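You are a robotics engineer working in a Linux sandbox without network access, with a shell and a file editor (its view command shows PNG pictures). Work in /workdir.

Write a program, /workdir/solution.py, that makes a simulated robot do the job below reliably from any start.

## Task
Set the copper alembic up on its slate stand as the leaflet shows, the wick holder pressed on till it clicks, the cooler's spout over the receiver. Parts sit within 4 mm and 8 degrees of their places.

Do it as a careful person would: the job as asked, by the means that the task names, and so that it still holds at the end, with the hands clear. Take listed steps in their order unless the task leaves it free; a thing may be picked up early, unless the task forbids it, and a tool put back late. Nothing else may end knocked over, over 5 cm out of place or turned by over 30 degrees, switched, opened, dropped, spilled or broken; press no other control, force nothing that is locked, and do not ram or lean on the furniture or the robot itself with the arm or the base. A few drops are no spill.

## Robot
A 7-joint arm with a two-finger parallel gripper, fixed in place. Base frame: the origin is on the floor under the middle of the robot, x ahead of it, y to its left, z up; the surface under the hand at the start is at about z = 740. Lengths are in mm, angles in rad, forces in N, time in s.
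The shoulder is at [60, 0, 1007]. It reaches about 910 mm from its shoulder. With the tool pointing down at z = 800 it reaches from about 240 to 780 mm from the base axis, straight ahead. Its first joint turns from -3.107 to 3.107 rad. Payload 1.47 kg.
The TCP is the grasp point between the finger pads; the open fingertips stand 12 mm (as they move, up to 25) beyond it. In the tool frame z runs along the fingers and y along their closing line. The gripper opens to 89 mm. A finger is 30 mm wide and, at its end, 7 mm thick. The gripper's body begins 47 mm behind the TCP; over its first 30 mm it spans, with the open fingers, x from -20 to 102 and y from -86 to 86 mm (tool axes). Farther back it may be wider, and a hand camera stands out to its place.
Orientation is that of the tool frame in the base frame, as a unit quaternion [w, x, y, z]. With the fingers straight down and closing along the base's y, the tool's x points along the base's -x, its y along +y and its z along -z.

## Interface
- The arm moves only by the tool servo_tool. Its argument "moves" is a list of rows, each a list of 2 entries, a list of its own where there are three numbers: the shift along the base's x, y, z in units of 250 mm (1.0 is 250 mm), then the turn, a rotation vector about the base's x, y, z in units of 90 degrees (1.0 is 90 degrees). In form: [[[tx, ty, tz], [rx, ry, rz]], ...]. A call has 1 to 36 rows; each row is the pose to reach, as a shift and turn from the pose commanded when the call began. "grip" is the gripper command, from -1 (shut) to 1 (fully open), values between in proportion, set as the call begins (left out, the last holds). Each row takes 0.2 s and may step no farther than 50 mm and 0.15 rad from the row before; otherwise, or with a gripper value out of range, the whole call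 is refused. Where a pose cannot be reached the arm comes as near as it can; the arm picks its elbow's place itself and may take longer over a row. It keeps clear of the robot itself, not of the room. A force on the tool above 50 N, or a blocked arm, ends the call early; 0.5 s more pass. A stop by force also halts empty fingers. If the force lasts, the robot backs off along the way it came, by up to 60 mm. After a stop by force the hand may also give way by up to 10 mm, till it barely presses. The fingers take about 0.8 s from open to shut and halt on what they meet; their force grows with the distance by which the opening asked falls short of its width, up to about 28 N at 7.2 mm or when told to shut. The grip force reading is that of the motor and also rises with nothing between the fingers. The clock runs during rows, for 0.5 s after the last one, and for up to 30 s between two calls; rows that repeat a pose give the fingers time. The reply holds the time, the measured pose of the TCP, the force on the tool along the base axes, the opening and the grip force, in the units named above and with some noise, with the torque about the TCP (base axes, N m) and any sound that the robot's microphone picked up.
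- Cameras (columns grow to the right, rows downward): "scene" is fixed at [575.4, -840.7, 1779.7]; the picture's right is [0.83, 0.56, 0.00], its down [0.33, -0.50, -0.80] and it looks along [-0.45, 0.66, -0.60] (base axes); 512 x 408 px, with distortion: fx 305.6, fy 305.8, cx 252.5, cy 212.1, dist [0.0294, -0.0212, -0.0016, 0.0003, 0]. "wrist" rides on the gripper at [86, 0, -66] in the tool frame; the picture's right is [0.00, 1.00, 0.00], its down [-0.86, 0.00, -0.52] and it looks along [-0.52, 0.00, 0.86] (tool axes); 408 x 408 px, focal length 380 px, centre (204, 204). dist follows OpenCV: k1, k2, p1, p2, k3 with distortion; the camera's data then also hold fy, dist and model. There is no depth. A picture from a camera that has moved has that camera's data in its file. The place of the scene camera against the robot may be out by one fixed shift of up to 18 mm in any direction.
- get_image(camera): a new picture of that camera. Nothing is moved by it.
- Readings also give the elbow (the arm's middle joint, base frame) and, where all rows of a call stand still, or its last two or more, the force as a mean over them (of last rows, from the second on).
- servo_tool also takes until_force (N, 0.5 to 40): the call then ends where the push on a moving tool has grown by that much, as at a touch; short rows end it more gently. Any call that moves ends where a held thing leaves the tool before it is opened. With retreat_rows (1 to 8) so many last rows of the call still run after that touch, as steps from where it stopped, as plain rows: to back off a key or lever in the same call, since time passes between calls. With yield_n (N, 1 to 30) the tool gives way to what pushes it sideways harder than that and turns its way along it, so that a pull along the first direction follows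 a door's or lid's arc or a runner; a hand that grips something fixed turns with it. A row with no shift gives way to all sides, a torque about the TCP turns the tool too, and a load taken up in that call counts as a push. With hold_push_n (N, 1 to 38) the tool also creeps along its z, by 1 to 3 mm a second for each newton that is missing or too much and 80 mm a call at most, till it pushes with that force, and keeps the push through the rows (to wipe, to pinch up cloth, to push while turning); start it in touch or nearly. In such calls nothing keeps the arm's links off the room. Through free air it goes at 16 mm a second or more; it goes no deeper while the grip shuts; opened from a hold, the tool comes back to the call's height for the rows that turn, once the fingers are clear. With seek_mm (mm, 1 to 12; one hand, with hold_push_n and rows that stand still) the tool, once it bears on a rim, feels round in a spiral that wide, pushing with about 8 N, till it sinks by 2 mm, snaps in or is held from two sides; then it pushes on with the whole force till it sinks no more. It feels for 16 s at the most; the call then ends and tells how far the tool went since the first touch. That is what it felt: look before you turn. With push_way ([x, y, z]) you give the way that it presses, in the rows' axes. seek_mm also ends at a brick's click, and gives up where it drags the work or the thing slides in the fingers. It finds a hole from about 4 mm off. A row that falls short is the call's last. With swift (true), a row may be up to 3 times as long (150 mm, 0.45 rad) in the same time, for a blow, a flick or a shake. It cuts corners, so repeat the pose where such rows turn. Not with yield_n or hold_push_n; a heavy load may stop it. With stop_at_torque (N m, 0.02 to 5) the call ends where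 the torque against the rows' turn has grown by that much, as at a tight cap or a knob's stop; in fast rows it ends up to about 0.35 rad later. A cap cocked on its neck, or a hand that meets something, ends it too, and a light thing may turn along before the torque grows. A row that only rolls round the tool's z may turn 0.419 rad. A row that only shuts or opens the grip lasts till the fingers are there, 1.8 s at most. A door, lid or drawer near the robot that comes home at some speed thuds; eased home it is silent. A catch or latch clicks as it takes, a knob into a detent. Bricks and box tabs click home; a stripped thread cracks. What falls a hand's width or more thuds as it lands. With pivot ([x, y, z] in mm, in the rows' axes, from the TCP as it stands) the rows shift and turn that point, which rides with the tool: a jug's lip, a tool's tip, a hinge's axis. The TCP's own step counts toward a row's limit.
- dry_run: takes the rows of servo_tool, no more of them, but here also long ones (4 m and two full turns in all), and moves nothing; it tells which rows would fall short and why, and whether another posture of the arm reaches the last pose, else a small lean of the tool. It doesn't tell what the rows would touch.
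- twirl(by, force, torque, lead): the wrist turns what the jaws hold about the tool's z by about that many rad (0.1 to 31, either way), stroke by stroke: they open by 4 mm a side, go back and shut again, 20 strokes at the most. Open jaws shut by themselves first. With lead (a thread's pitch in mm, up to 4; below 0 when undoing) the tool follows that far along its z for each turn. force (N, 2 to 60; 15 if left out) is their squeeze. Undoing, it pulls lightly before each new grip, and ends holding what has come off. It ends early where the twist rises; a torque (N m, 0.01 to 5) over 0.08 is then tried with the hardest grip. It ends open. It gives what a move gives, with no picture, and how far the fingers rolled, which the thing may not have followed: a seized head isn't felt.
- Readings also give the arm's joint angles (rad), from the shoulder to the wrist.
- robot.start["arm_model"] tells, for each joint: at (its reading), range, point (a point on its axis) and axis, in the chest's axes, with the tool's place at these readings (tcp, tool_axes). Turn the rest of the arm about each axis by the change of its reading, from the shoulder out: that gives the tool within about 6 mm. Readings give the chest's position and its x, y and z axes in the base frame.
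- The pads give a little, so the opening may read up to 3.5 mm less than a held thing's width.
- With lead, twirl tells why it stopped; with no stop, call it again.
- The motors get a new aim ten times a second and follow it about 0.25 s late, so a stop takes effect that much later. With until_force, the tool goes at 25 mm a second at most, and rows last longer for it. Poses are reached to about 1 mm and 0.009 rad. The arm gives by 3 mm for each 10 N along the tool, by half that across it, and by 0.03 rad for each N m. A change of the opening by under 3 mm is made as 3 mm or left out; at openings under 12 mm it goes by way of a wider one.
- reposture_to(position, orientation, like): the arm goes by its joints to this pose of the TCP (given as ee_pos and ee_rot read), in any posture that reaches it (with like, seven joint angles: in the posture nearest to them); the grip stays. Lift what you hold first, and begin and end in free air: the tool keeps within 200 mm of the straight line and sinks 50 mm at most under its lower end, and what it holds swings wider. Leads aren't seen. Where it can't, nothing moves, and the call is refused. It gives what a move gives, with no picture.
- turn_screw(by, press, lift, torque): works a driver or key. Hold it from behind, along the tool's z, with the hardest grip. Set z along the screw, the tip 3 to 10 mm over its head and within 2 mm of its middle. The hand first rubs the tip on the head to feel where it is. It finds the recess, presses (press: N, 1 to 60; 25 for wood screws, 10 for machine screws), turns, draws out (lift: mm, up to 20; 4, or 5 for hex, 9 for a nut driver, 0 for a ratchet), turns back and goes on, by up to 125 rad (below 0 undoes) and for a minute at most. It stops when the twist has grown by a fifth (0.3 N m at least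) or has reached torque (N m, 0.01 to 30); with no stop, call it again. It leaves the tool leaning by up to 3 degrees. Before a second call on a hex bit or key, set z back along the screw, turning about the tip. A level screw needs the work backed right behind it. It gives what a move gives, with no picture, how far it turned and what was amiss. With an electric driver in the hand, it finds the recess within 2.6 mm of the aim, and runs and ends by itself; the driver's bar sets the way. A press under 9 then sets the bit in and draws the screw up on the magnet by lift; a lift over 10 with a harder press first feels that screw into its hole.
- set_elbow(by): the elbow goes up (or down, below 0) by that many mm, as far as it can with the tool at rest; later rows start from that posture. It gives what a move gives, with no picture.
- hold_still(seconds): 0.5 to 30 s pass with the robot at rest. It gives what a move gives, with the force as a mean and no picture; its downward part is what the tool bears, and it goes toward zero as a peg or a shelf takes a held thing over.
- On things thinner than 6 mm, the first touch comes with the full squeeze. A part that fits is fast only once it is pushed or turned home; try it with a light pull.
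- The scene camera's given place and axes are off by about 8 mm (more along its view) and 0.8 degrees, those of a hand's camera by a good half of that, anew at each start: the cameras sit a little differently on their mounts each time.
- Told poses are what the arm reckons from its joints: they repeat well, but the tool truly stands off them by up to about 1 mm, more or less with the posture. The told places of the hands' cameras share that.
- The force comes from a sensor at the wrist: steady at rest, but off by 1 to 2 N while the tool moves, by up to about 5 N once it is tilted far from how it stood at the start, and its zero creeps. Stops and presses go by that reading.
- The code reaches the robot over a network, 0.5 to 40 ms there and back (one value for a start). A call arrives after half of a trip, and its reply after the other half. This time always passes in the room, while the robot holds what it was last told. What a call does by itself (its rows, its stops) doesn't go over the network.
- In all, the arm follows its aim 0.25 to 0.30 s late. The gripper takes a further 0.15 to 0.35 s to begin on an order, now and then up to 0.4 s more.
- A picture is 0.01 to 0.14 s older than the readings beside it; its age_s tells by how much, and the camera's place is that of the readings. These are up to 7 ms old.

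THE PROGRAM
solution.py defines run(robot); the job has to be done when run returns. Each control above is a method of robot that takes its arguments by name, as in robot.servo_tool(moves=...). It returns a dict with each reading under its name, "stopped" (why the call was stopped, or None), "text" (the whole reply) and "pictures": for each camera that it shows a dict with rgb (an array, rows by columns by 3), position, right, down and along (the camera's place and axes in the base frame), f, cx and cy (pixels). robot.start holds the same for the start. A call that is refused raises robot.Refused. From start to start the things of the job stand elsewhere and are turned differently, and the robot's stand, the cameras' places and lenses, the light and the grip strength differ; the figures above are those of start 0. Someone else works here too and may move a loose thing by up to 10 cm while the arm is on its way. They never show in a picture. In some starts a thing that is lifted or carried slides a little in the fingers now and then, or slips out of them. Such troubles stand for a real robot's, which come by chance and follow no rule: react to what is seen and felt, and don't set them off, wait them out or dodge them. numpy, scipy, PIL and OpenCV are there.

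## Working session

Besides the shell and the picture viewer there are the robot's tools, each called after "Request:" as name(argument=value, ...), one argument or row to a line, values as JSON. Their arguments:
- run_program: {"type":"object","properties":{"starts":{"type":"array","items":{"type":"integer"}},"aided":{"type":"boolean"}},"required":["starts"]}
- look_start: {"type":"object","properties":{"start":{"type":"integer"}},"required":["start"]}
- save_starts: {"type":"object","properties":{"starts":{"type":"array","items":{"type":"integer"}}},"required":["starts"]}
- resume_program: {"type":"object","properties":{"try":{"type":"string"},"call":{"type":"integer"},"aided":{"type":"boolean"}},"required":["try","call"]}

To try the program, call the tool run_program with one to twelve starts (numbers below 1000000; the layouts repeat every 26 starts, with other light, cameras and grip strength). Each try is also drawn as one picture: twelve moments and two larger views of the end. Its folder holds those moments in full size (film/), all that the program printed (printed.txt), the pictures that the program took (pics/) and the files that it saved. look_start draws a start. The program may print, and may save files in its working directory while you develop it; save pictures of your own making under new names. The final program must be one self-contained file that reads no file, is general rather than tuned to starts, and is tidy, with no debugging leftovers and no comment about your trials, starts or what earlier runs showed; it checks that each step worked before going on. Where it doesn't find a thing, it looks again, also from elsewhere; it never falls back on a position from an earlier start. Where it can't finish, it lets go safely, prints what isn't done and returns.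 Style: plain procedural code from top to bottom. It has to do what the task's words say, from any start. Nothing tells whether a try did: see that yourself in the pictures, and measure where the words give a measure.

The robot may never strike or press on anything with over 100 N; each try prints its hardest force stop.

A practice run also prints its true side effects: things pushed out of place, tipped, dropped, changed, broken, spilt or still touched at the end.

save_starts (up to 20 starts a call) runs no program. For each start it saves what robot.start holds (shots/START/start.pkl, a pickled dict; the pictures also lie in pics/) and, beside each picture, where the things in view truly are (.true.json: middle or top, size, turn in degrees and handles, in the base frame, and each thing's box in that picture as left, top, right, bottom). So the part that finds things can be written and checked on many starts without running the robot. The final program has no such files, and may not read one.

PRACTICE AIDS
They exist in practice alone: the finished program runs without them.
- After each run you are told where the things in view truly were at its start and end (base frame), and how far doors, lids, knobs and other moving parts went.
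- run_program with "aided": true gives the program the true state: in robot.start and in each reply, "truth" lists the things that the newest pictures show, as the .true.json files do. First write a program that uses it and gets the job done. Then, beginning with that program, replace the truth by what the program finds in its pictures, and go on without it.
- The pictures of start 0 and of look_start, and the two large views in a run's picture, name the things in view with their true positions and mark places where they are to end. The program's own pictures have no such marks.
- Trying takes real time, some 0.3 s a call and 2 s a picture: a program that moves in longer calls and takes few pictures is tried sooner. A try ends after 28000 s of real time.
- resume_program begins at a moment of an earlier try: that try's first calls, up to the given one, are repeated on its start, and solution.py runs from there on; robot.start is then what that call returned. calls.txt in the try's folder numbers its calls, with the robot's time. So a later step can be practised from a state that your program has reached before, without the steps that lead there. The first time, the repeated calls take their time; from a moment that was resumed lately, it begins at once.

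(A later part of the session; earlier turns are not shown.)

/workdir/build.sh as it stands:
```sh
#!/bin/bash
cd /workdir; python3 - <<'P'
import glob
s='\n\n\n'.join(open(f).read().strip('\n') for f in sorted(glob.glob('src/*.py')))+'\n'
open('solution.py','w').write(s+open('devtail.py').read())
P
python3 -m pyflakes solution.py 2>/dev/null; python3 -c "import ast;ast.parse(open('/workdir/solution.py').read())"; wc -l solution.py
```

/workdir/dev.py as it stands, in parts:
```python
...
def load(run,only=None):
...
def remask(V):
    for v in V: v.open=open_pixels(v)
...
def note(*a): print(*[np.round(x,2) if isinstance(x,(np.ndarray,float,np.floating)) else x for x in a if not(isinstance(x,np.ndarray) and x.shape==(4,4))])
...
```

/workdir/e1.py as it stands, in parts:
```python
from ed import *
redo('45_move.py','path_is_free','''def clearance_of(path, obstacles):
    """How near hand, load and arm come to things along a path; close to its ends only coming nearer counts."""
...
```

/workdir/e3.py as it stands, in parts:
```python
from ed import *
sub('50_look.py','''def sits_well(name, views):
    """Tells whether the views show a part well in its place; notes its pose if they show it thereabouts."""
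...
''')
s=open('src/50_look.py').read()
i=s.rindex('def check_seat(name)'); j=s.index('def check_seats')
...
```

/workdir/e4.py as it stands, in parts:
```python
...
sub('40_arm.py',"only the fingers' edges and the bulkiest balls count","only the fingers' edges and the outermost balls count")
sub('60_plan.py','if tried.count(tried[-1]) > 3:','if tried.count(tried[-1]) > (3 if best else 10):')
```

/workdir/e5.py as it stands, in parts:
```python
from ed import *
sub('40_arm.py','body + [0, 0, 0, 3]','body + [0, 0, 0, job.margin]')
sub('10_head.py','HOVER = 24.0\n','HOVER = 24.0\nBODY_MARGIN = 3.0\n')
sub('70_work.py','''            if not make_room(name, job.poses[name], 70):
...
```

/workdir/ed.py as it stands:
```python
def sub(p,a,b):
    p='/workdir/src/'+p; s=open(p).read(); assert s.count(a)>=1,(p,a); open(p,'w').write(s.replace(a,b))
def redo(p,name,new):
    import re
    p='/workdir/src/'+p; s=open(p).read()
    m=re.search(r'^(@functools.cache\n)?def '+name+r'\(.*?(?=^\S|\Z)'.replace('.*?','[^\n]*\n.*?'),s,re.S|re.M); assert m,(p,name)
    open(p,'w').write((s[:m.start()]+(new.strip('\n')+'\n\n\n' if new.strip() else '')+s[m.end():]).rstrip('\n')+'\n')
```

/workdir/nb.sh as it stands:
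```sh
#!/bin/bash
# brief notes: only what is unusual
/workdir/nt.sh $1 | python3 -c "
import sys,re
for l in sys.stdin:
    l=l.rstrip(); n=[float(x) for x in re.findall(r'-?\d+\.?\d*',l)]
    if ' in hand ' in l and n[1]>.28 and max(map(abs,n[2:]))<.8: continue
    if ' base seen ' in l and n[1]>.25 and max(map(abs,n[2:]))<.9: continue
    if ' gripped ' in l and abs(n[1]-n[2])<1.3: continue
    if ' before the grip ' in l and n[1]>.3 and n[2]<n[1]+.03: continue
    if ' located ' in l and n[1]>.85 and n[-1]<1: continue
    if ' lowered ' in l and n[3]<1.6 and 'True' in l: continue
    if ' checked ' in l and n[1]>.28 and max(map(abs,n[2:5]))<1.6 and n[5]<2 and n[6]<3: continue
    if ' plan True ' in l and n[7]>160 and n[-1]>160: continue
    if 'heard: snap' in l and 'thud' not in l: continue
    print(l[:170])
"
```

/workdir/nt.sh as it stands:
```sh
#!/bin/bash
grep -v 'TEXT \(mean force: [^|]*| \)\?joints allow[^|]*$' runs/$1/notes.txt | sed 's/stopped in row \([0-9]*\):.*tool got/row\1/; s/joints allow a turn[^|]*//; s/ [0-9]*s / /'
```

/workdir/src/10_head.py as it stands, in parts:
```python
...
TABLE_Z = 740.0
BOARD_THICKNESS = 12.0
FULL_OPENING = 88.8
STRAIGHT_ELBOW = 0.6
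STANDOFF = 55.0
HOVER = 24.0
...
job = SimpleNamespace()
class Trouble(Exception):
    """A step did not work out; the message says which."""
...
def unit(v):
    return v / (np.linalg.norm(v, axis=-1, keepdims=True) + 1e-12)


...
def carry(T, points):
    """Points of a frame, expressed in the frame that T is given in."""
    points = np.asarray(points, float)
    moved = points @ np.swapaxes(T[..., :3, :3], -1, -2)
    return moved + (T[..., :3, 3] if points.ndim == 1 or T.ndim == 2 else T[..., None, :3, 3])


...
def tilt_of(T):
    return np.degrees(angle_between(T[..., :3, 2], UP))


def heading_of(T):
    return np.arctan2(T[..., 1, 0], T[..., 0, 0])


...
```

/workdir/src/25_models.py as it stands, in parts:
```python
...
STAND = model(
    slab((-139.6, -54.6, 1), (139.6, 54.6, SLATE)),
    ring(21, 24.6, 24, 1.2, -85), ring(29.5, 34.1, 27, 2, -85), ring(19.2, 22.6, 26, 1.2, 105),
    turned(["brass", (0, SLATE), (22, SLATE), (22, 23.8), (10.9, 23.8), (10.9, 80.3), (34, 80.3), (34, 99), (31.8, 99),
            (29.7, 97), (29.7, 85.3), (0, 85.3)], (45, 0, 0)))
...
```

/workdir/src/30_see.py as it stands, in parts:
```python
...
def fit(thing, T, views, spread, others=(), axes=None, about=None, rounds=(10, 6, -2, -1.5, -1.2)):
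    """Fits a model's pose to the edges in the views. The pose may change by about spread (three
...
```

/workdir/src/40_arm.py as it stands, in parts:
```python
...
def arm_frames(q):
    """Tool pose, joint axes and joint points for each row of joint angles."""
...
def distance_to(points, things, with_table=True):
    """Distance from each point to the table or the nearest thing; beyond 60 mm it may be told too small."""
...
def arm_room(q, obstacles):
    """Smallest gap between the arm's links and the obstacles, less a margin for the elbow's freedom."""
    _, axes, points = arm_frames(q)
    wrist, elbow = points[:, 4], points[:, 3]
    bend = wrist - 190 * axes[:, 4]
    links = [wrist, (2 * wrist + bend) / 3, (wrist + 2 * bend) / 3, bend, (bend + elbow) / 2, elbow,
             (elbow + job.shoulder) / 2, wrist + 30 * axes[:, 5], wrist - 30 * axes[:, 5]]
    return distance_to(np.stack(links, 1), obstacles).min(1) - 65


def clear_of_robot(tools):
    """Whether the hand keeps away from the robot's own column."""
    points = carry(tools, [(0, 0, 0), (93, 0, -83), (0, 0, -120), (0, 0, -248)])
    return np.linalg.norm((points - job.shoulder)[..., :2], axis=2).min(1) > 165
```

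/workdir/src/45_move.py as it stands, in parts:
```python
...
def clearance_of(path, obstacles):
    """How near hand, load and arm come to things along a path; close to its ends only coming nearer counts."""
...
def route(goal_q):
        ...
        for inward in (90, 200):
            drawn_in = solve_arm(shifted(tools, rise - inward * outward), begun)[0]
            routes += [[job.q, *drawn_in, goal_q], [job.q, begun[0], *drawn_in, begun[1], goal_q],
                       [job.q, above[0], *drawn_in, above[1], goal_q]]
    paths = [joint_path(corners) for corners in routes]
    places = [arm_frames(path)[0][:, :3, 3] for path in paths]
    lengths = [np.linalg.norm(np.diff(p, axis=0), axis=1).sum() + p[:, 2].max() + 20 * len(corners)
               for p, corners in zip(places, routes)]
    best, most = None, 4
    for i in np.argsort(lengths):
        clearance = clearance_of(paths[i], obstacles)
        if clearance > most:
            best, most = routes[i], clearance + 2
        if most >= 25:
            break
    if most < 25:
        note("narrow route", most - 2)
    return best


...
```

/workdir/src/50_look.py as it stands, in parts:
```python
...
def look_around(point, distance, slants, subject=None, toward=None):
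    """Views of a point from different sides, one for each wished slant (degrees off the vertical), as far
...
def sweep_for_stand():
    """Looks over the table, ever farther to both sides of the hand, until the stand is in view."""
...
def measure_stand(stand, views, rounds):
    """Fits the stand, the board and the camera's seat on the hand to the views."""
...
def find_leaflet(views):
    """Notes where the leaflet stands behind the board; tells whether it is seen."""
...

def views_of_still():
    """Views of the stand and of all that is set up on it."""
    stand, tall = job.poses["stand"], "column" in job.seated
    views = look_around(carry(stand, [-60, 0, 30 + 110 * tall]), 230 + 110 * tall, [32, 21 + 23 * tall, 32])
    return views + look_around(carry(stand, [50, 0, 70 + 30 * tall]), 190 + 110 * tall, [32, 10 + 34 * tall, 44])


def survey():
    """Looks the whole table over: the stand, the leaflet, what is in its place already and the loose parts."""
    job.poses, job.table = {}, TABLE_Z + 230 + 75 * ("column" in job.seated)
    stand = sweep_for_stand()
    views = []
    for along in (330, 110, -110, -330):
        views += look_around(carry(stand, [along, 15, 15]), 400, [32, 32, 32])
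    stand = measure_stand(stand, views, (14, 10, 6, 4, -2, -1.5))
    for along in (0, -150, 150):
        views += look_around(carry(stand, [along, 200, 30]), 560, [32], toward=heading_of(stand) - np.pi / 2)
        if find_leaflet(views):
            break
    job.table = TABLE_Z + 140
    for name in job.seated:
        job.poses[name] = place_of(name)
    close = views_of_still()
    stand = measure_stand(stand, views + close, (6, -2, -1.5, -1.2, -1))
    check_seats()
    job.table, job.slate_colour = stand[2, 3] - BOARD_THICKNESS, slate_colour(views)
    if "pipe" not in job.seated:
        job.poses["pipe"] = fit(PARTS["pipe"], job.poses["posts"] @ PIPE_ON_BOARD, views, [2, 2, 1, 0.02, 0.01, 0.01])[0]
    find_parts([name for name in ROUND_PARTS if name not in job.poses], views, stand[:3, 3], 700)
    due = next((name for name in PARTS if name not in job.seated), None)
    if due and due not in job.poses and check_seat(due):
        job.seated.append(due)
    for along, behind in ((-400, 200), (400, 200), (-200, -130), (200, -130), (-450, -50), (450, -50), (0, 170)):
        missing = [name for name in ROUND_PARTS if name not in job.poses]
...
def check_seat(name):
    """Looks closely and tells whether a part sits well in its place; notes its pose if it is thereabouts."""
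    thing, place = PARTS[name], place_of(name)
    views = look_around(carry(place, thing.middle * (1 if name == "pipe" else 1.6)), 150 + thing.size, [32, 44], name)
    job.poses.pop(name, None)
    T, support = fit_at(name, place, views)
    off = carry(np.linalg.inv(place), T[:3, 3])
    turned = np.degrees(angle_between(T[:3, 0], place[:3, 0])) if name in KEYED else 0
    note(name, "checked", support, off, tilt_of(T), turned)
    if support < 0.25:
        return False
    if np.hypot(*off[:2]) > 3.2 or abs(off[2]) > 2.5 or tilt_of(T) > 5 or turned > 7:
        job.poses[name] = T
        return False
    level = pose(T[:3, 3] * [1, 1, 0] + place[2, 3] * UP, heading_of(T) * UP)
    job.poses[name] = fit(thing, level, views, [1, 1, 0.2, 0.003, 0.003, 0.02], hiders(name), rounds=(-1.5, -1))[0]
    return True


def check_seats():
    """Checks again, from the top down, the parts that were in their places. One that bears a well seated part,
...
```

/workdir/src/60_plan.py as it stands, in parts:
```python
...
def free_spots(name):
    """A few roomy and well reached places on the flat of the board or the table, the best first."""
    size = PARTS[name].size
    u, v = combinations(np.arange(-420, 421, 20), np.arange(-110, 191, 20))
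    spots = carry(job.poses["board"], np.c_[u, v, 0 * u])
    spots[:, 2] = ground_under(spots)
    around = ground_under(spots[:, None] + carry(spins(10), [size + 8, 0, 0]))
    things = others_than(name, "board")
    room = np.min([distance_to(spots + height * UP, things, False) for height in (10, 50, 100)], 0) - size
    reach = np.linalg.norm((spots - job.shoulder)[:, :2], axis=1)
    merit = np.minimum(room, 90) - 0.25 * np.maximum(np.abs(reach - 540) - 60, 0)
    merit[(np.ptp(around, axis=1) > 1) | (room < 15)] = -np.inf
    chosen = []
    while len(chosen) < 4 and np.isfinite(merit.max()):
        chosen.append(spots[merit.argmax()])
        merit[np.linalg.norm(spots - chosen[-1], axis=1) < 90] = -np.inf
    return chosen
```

```bash
cd /workdir && ls runs/019_start2/film | tr '\n' ' '; ls shots | head -30 | tr '\n' ' '; python3 - <<'EOF'
import cv2,numpy as np,glob
fs=[glob.glob(f'/workdir/shots/{s}/pics/*scene.png')[0] for s in (2,12,14)]
ims=[cv2.resize(cv2.imread(f),None,fx=1.25,fy=1.25,interpolation=cv2.INTER_CUBIC) for f in fs]
h=min(i.shape[0] for i in ims)
cv2.imwrite('/workdir/v/a.png',np.hstack([i[:h] for i in ims]))
EOF
```

```text
00_0s.png 01_28s.png 02_77s.png 03_102s.png 04_130s.png 05_188s.png 06_235s.png 07_331s.png 08_411s.png 09_511s.png 10_703s.png 11_778s.png 0 1 10 11 12 13 14 15 16 17 18 19 2 20 21 22 23 24 25 3 4 5 6 7 8 9 
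```

View /workdir/v/a.png

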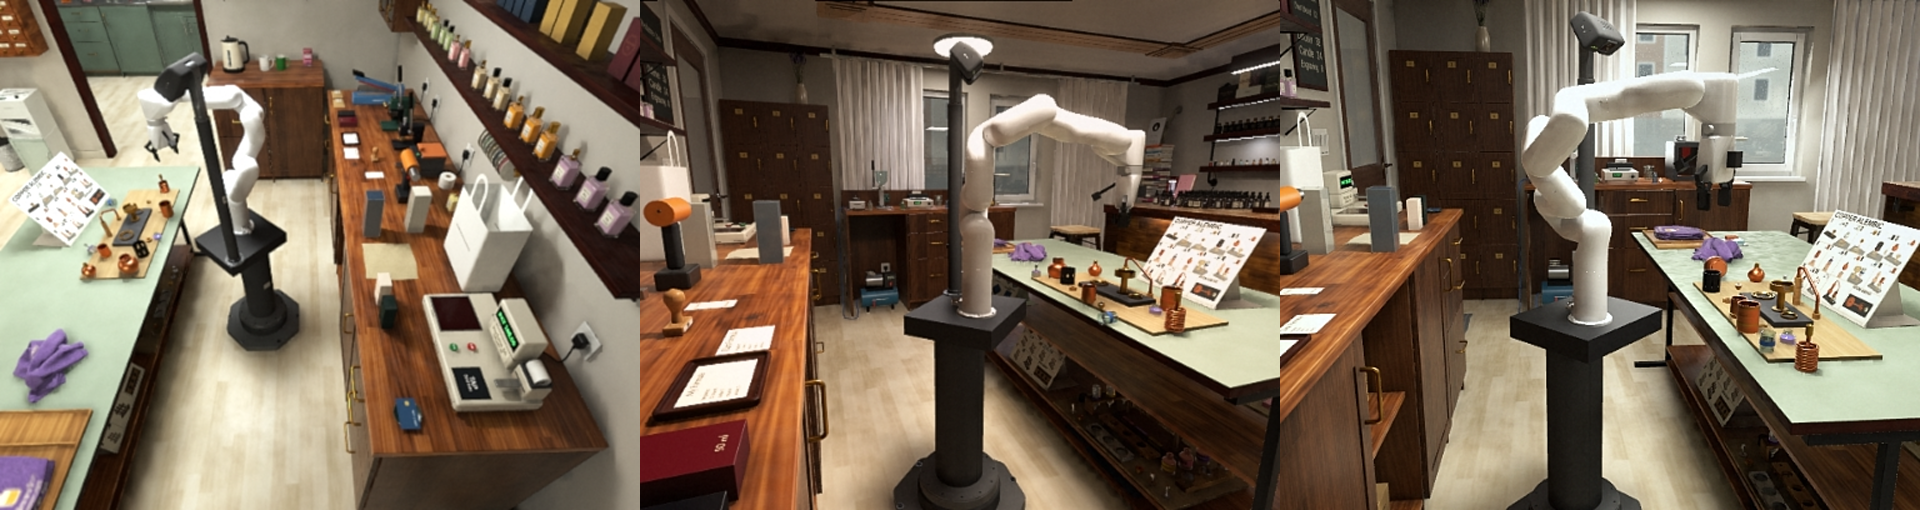

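```bash
cd /workdir && cat > t6.py <<'EOF'
exec(open('/workdir/dev.py').read())
A=[];b=[]
for s,px in ((2,(234,260)),(2,(200,105)),(12,(954-640,280)),(12,(955-640,100)),(14,(1586-1280,70)),(14,(1584-1280,165))):
    p=pickle.load(open(f'shots/{s}/start.pkl','rb'))['pictures']['scene']
    K=np.array([[p['f'],0,p['cx']],[0,p.get('fy',p['f']),p['cy']],[0,0,1]])
    u=cv2.undistortPoints(np.array([[px]],float)/1.25,K,np.array(p.get('dist',[0]*5),float))[0,0]
    d=u[0]*np.array(p['right'])+u[1]*np.array(p['down'])+p['along']; n=unit(np.array([-d[1],d[0]]))
    A.append(n); b.append(n@np.array(p['position'])[:2])
x=np.linalg.lstsq(np.array(A),b,rcond=None)[0]; print(x,np.array(A)@x-b)
import glob
def links(q):
    T,axes,points=arm_frames(q); wrist,elbow=points[:,4],points[:,3]; bend=wrist-190*axes[:,4]
    return np.stack([wrist,(wrist+bend)/2,bend,elbow,(elbow+job.shoulder)/2,points[:,5],points[:,6],carry(T,[0,0,-248.]),carry(T,[0,0,-150.]),carry(T,[91,0,-78.]),T[:,:3,3]],1)
ok=[]
for f in sorted(glob.glob('runs/01[569]*/log.pkl')):
    load(f.split('/')[1],lambda i:False); L=job.log; q0=None
    for i,(n,k,r) in enumerate(L):
        if 'refused' in r and 'like' in k:
            P=links(np.linspace(q0,k['like'],10)); d=np.linalg.norm(P[...,:2]-x,axis=2).min(0)
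            nx=L[i+1][2]['text']; print(f[5:-8],i,'mast',d.min().round(),d.argmin(),'dq',np.abs(q0-k['like']).max().round(1),np.round(k['like'],1),'BODY' if 'body' in nx else 'short' if 'out of reach' in nx else '')
        elif 'joint angles' in r:
            q0=np.array(r['joint angles']); d=np.linalg.norm(links(q0[None])[0,:,:2]-x,axis=1)
            if 'body' in r['text']: print('   stop',d.round())
            else: ok.append(d)
print(np.sort(ok,0)[[0,3,10]].round())
EOF
OMP_NUM_THREADS=1 python3 t6.py | cut -c1-150
```

```text
[-100.24  167.05] [ 2.9   3.56 -6.7  -2.85 11.26  4.06]
019_start1 231 mast 207.0 4 dq 3.8 [1.2 0.8 0.1 1.1 0.2 1.5 2.3] 
019_start1 262 mast 93.0 3 dq 0.9 [ 2.   0.6 -0.2  1.7 -0.9  1.6  2.4] 
019_start1 264 mast 101.0 3 dq 0.5 [ 1.9  1.  -0.2  1.3 -0.8  1.6  2.3] 
019_start1 273 mast 113.0 3 dq 0.2 [ 1.9  1.  -0.1  1.1 -0.9  1.8  2.2] 
019_start2 300 mast 90.0 3 dq 0.7 [ 2.   0.5 -0.1  2.1 -1.5  0.9  2.5] 
019_start2 309 mast 62.0 0 dq 1.0 [ 2.  -0.6  0.1  2.6 -1.1  1.1  1.9] BODY
   stop [ 82.  82. 139. 298. 265.  82. 171. 111. 171. 270. 286.]
019_start2 311 mast 16.0 7 dq 0.8 [ 1.9 -0.9  0.3  1.9 -0.8  1.8  1.2] BODY
   stop [ 83. 108. 176. 330. 279.  83. 171. 111. 171. 269. 287.]
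019_start2 313 mast 24.0 5 dq 0.7 [ 2.6 -0.8  0.1  2.1 -1.   2.2  1.6] BODY
   stop [ 82. 107. 175. 330. 279.  82. 171. 111. 171. 269. 287.]
019_start2 315 mast 24.0 5 dq 0.7 [ 2.6 -0.8  0.1  2.1 -1.   2.2  1.6] BODY
   stop [ 82. 107. 175. 330. 279.  82. 171. 111. 171. 269. 287.]
019_start2 317 mast 66.0 0 dq 0.4 [ 2.7 -0.6 -0.4  2.1 -1.2  1.7  1.7] BODY
   stop [ 81. 117. 195. 346. 285.  81. 178. 119. 178. 273. 293.]
019_start2 319 mast 32.0 7 dq 0.4 [ 2.9 -0.7 -0.3  2.  -1.3  2.1  1.6] BODY
   stop [ 81. 117. 195. 345. 285.  81. 178. 120. 178. 273. 293.]
019_start6 213 mast 207.0 9 dq 0.8 [ 1.2  0.   0.   2.7 -0.8 -0.3 -0.8] 
019_start6 215 mast 195.0 4 dq 0.8 [ 1.4  0.5  0.   2.5 -0.2 -0.8  0. ] 
019_start6 355 mast 76.0 2 dq 0.9 [ 2.2  0.3 -0.1  2.2 -0.9  1.8  2.6] 
019_start6 357 mast 81.0 3 dq 0.8 [ 2.1  0.9 -0.2  1.4 -1.   1.7  2.3] 
019_start6 366 mast 107.0 3 dq 0.2 [ 1.9  1.   0.3  1.2 -1.3  2.1  2.3] 
019_start7 360 mast 83.0 2 dq 1.0 [ 2.2  0.1 -0.2  2.1 -1.1  2.1  2.3] 
019_start7 362 mast 92.0 2 dq 1.0 [ 1.9  1.1 -0.2  1.3 -1.1  1.8  2.4] 
[[164. 138.  92.  96. 114. 164. 214. 178. 214. 158. 256.]
 [194. 144. 119. 101. 126. 194. 235. 204. 235. 214. 266.]
 [217. 187. 171. 122. 128. 217. 267. 227. 267. 224. 304.]]
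```

```bash
cd /workdir && cat > e6.py <<'EOF'
from ed import *
sub('10_head.py','FULL_OPENING = 88.8\n','FULL_OPENING = 88.8\nMAST = np.array([-100.0, 167.0])\n')
sub('40_arm.py','''    """Smallest gap between the arm's links and the obstacles, less a margin for the elbow's freedom."""''','''    """Smallest gap between the arm's links and the obstacles or the robot's mast, less a margin for the
    elbow's freedom."""''')
sub('40_arm.py','''    return distance_to(np.stack(links, 1), obstacles).min(1) - 65
''','''    links = np.stack(links, 1)
    to_mast = np.linalg.norm(links[..., :2] - MAST, axis=2) - [110, 105, 95, 85, 85, 85, 0, 0, 0]
    return np.minimum(distance_to(links, obstacles) - 65, to_mast).min(1)
''')
redo('40_arm.py','clear_of_robot','''def clear_of_robot(tools):
    """Whether the hand keeps away from the robot's own column and mast."""
    points = carry(tools, [(0, 0, 0), (93, 0, -83), (0, 0, -120), (0, 0, -248)])[..., :2]
    to_column, to_mast = (np.linalg.norm(points - axis, axis=2).min(1) for axis in (job.shoulder[:2], MAST))
    return (to_column > 165) & (to_mast > 125)
''')
sub('45_move.py','''    best, most = None, 4
    for i in np.argsort(lengths):
        clearance = clearance_of(paths[i], obstacles)
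        if clearance > most:
            best, most = routes[i], clearance + 2
        if most >= 25:
            break
    if most < 25:
        note("narrow route", most - 2)
    return best
''','''    best, least = None, np.inf
    for i in np.argsort(lengths):
        clearance = clearance_of(paths[i], obstacles) if lengths[i] < least else 0
        if clearance > 4 and lengths[i] + 6000 / clearance - 240 < least:
            best, least = routes[i], lengths[i] + 6000 / clearance - 240
            job.narrow = clearance
    if best and job.narrow < 12:
        note("narrow route", job.narrow)
    return best
''')
sub('60_plan.py','''    merit = np.minimum(room, 90) - 0.25 * np.maximum(np.abs(reach - 540) - 60, 0)
''','''    merit = (np.minimum(room, 90) - 0.25 * np.maximum(np.abs(reach - 540) - 60, 0)
             - 0.15 * np.maximum(MAST[0] + 350 - spots[:, 0], 0))
''')
redo('50_look.py','views_of_still','''def measure_surroundings(stand, views):
    """From a first guess at the stand's pose: measures the stand and the camera, and finds the leaflet."""
    stand = measure_stand(stand, views, (14, 10, 6, 4, -2, -1.5))
    for along in (0, -150, 150):
        views += look_around(carry(stand, [along, 200, 30]), 560, [32], toward=heading_of(stand) - np.pi / 2)
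        if find_leaflet(views):
            break
    job.table = TABLE_Z + 140
    close = look_around(carry(stand, [-60, 0, 30]), 230, [32, 21, 32])
    close += look_around(carry(stand, [50, 0, 70]), 190, [32, 10, 44])
    stand = measure_stand(stand, views + close, (6, -2, -1.5, -1.2, -1))
    support = fit(STAND, stand, close, np.zeros(6), rounds=())[1]
    note("stand support", support)
    if support < 0.24:
        raise Trouble("what looked like the stand doesn't from close by")
''')
s=open('src/50_look.py').read()
i=s.index('    job.poses, job.table = {}, TABLE_Z + 230'); j=s.index('    check_seats()\n    job.table, job.slate')
s=s[:i]+'''    kept = ["stand", "board", "posts", "leaflet", *job.seated] if job.seated else []
    job.poses = {name: T for name, T in job.poses.items() if name in kept}
    job.table = TABLE_Z + (140 if job.seated else 230)
    stand = job.poses["stand"] if job.seated else sweep_for_stand()
    views = []
    for along in (330, 110, -110, -330):
        views += look_around(carry(stand, [along, 15, 15]), 400, [32, 32, 32])
    if not job.seated:
        measure_surroundings(stand, views)
        stand = job.poses["stand"]
'''+s[j:]
open('src/50_look.py','w').write(s)
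sub('50_look.py','or tilt_of(T) > 5 or turned > 7:','or tilt_of(T) > 5 or turned > 5:')
EOF
python3 e6.py && ./build.sh && cat > t7.py <<'EOF'
exec(open('/workdir/dev.py').read())
for run,lo,hi in (('019_start24',353,402),('019_start24',0,40),('019_start2',0,44),('019_start1',0,46),('019_start6',0,40)):
    V,T=load(run,lambda i:lo<=i<=hi)
    s=job.log[hi+2][2]['state']; job.mount_error=s['mount_error']; S=s['poses']['stand']; remask(V)
    print(run,S[:3,3],np.degrees(heading_of(S)).round(1),[round(fit(STAND,S,[v],np.zeros(6),rounds=())[1],2) for v in V[:2]+V[-6:]],round(fit(STAND,S,V[-6:],np.zeros(6),rounds=())[1],2))
    if lo:
        for c in range(lo,hi):
            st=job.log[c][2].get('state')
            if st and 'stand' in st['poses']: print(c,st['poses']['stand'][:3,3],np.degrees(heading_of(st['poses']['stand'])).round(1),st['mount_error'][:3,3]) if c%9==0 else 0
EOF
OMP_NUM_THREADS=1 python3 t7.py
```

```text
1899 solution.py
019_start24 [452.62 333.28 749.46] -60.5 [0.13, 0.17, 0.15, 0.17, 0.21, 0.17, 0.12, 0.14] 0.16
387 [451.65 331.88 755.93] -60.6 [ 0.35  3.82 -8.26]
396 [451.65 331.88 755.93] -60.6 [ 0.35  3.82 -8.26]
019_start24 [473.46 346.36 752.44] -45.0 [0.43, 0.0, 0.44, 0.43, 0.44, 0.45, 0.44, 0.44] 0.44
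019_start2 [438.98 381.22 751.71] -45.1 [0.42, 0.43, 0.41, 0.43, 0.42, 0.41, 0.41, 0.46] 0.42
019_start1 [544.71 346.51 751.93] -45.0 [0.47, 0.43, 0.44, 0.43, 0.42, 0.42, 0.44, 0.41] 0.43
019_start6 [472.73 344.87 757.44] -44.9 [0.44, 0.41, 0.41, 0.41, 0.42, 0.39, 0.4, 0.42] 0.41
```

```bash
cd /workdir && sed -i 's/if support < 0.24:/if support < 0.27:/' src/50_look.py && ./build.sh && for s in 1 6 7 21; do echo == $s; ./nb.sh 019_start$s | grep -v "pressed\|holder bore\|REFUSED\|located\|narrow" | cut -c1-130; done
```

```text
1899 solution.py
== 1
44 surveyed [] []
93 wick holder lowered True [-0.03 0.42 6.6] [0.70 0.60 1.50] [0.30 0.00 0.20]
175 column base seen 0.41 [1.37 -1.24 0.01]
187 column checked 0.43 [1.92 0.74 0.23] 0.24 0
222 dome plan False 2.08 56 17 <[340.8 729.8 780.5] t153.9> <[4.10 -12.3 15.3] t56.3>
249 dome plan False 8.4 56 17 <[171.6 562.5 785.8] t128.9> <[-5.3 21.2 24.1] t112.5>
339 cooler before the grip 0.31 0.42 <[762.4 222.5 752.2] t0.0>
346 cooler searched <[761.2 222.1 751.5] t0.0>
365 cooler lowered True [-0.06 -0.13 8.4] [-0.10 -0.50 -0.90] [0.20 -0.60 -0.80]
366 cooler bore [0.04 -0.33 -2.42] [0.05 -0.27 0.01] [0.40 0.40 2.70]
386 coil in hand 0.38 [3.29 0.06 16.4] [0.02 1.25 -0.00]
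390 coil in hand 0.43 [-3.57 0.25 0.65] [-0.10 -1.58 0.00]
395 coil bore [-0.01 0.00 1.05] [0.17 0.08 -0.00] [-0.40 -0.50 2.60]
== 6
50 surveyed [] []
100 wick holder lowered True [-0.13 -0.15 6.7] [-0.50 0.20 2.20] [-0.20 0.40 0.30]
124 stove in hand 0.39 [0.88 -0.23 -0.69] [-0.06 -0.83 -0.00]
131 stove lowered True [0.18 0.45 1.64] [-0.20 0.90 -1.90] [-0.50 0.40 -1.50]
132 stove bore [0.18 0.45 1.54] [-0.11 -0.01 0.10] [-0.20 -0.10 1.40]
203 herb insert plan False 4.83 13.0 17 <[238.2 280.2 780.1] t143.5> <[8.4 16.5 51.5] t123.7>
321 cooler gripped 55.9 58 [-1.00 0.60 0.10]
344 coil plan False 5.6 16 17 <[736.1 -48.0 783.6] t160.5> <[-15.2 10.8 90.3] t101.2>
413 pipe base seen 0.38 [-1.04 -0.20 0.00]
== 7
42 surveyed [] []
48 burner plan True 2.01 22 17 <[414.6 85.1 792.9] t159.9> <[2.58 2.65 49.1] t168.7>
63 burner lowered True [-0.07 0.36 5.1] [-0.50 -0.40 -0.40] [-0.10 0.00 -0.80]
64 burner bore [-1.17 -0.54 0.85] [0.14 -0.05 0.17] [0.00 0.90 2.90]
93 wick holder lowered True [0.44 0.69 7.1] [-0.40 -0.10 0.70] [-0.30 -0.20 -0.60]
104 fingertips [0.32 0.43 5.5]
174 column plan True 3.10 46 17 <[469.5 502.0 790.1] t165.8> <[-19.2 -5.2 34.6] t135.0>
187 column base seen 0.00 [0.00 0.00 0.00]
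192 column bore [0.34 -0.14 1.34] [0.06 -0.00 0.00] [0.00 -0.70 2.20]
237 dome plan False 0.80 56 17 <[524.0 474.1 778.1] t173.5> <[-5.3 -4.39 9.9] t56.3>
259 dome plan True 5.8 56 17 <[149.4 471.1 775.4] t118.5> <[-8.2 10.0 29.2] t123.7>
333 cooler lowered True [0.24 -0.11 11.0] [-0.10 -0.10 -1.80] [0.00 0.00 -1.80]
334 cooler bore [-0.36 -0.41 -0.08] [0.11 -0.06 0.21] [-0.40 0.00 -1.40]
349 coil plan False 7.1 16 17 <[798.5 -126.8 781.0] t165.0> <[-16.2 9.9 86.6] t90.0>
== 21
44 surveyed [] []
86 wick holder plan False 1.57 22 17 <[643.6 399.3 770.8] t178.3> <[-14.5 -12.3 13.0] t90.0>
112 wick holder plan True 5.3 22 17 <[671.4 -5.7 785.9] t123.3> <[-17.0 -14.3 23.2] t146.2>
121 wick holder in hand 0.38 [-1.73 -0.15 0.21] [0.00 -0.34 0.03]
130 wick holder lowered True [0.21 0.39 6.3] [-0.30 0.30 1.20] [-0.80 0.10 -0.30]
230 herb insert plan True 2.75 13.0 17 <[470.4 582.7 811.3] t175.4> <[-3.87 -3.97 67.8] t146.2>
238 herb insert in hand 0.36 [0.01 -0.11 -0.86] [0.02 -0.01 0.01]
242 herb insert base seen 0.24 [0.04 0.02 -0.00]
319 cooler gripped 56.1 58 [-0.80 -0.10 0.50]
```

```bash
cd /workdir && ls && wc -l src/* && cat build.sh && cat devtail.py && cat nt.sh nb.sh
```

```text
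acc.py
base.py
build.sh
calls.py
collect_body.py
crops.py
dev.py
devtail.py
e1.py
e2.py
e3.py
e4.py
e5.py
e6.py
ed.py
fs1.py
gt.py
mosaic.py
nb.sh
nt.sh
pics
runs
shapefit.py
shots
show.py
solution.py
src
start0
t1.py
t2.py
t3.py
t4.py
t5.py
t6.py
t7.py
tab.py
testfind.py
v
z.py
  104 src/10_head.py
  204 src/20_shapes.py
   90 src/25_models.py
  191 src/30_see.py
  293 src/35_find.py
  129 src/40_arm.py
  149 src/45_move.py
  216 src/50_look.py
  176 src/60_plan.py
  292 src/70_work.py
 1844 total
#!/bin/bash
cd /workdir; python3 - <<'P'
import glob
s='\n\n\n'.join(open(f).read().strip('\n') for f in sorted(glob.glob('src/*.py')))+'\n'
open('solution.py','w').write(s+open('devtail.py').read())
P
python3 -m pyflakes solution.py 2>/dev/null; python3 -c "import ast;ast.parse(open('/workdir/solution.py').read())"; wc -l solution.py


class _Log:
    def __init__(self, robot):
        self._r = robot; self.start = robot.start; self.Refused = robot.Refused; self.log = [('start', {}, robot.start)]
    def __getattr__(self, name):
        f = getattr(self._r, name)
        def call(**kw):
            try: r = f(**kw)
            except self._r.Refused as e:
                self.log.append((name, kw, {'refused': str(e), 'text': 'REFUSED ' + str(e)})); note('REFUSED', name, str(e)[:150]); raise
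            import copy
            state = {k: copy.deepcopy(getattr(job, k, None)) for k in ('poses', 'held', 'in_hand', 'mount_error', 'table', 'seated', 'slate_colour', 'grip_width', 'hold', 'rested', 'last_down')}
            self.log.append((name, kw, {**r, 'state': state, 'pictures': {k: v for k, v in r.get('pictures', {}).items() if name == 'get_image'}}))
            if r.get('stopped') and 'until_force' not in kw: note('STOPPED', name, r['stopped'])
            extra = [l for l in r['text'].split('\n') if l.split(':')[0] not in ('clock', 'ee_pos', 'ee_rot', 'wrist_force', 'moment', 'opening', 'grasp_force', 'joint angles', 'elbow', 'chest position', 'chest axes', 'taken', 'mean force') and not l.startswith('joints allow')]
            if extra and name != 'get_image' and (not r.get('stopped') or any(w in r['text'] for w in ('heard',))): note('TEXT', ' | '.join(extra)[:300])
            return r
        return call
_notes = []
def _fmt(a):
    if isinstance(a, np.ndarray) and a.shape == (4, 4): return '<%s t%.1f>' % (_fmt(a[:3, 3]), tilt_of(a))
    if isinstance(a, (np.ndarray, list, tuple)): return '[' + ' '.join(_fmt(x) for x in a) + ']'
    if isinstance(a, (float, np.floating)): return '%.2f' % a if abs(a) < 5 else '%.1f' % a
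    return str(a)[:160].replace('\n', '|')
def note(*a):
    import time
    if len(a) > 1 and isinstance(a[1], str) and a[1] == 'in hand':
        tool, start, T = a[3:]
        a = a[:3] + ((T[:3, 3] - start[:3, 3]) @ tool[:3, :3], np.degrees(turn_between(start, T) @ tool[:3, :3]))
    _notes.append('%d %ds ' % (len(job.robot.log) - 1, time.process_time()) + ' '.join(_fmt(x) for x in a))
    open('notes.txt', 'a').write(_notes[-1] + '\n')
_run = run
def run(robot):
    import pickle
    L = _Log(robot)
    try: _run(L)
    except Exception:
        import traceback
        open('notes.txt', 'a').write(traceback.format_exc()); print('CRASH')
    finally: pickle.dump(L.log, open('log.pkl', 'wb'))
#!/bin/bash
grep -v 'TEXT \(mean force: [^|]*| \)\?joints allow[^|]*$' runs/$1/notes.txt | sed 's/stopped in row \([0-9]*\):.*tool got/row\1/; s/joints allow a turn[^|]*//; s/ [0-9]*s / /'
#!/bin/bash
# brief notes: only what is unusual
/workdir/nt.sh $1 | python3 -c "
import sys,re
for l in sys.stdin:
    l=l.rstrip(); n=[float(x) for x in re.findall(r'-?\d+\.?\d*',l)]
    if ' in hand ' in l and n[1]>.28 and max(map(abs,n[2:]))<.8: continue
    if ' base seen ' in l and n[1]>.25 and max(map(abs,n[2:]))<.9: continue
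    if ' gripped ' in l and abs(n[1]-n[2])<1.3: continue
    if ' before the grip ' in l and n[1]>.3 and n[2]<n[1]+.03: continue
    if ' located ' in l and n[1]>.85 and n[-1]<1: continue
    if ' lowered ' in l and n[3]<1.6 and 'True' in l: continue
    if ' checked ' in l and n[1]>.28 and max(map(abs,n[2:5]))<1.6 and n[5]<2 and n[6]<3: continue
    if ' plan True ' in l and n[7]>160 and n[-1]>160: continue
    if 'heard: snap' in l and 'thud' not in l: continue
    print(l[:170])
"
```

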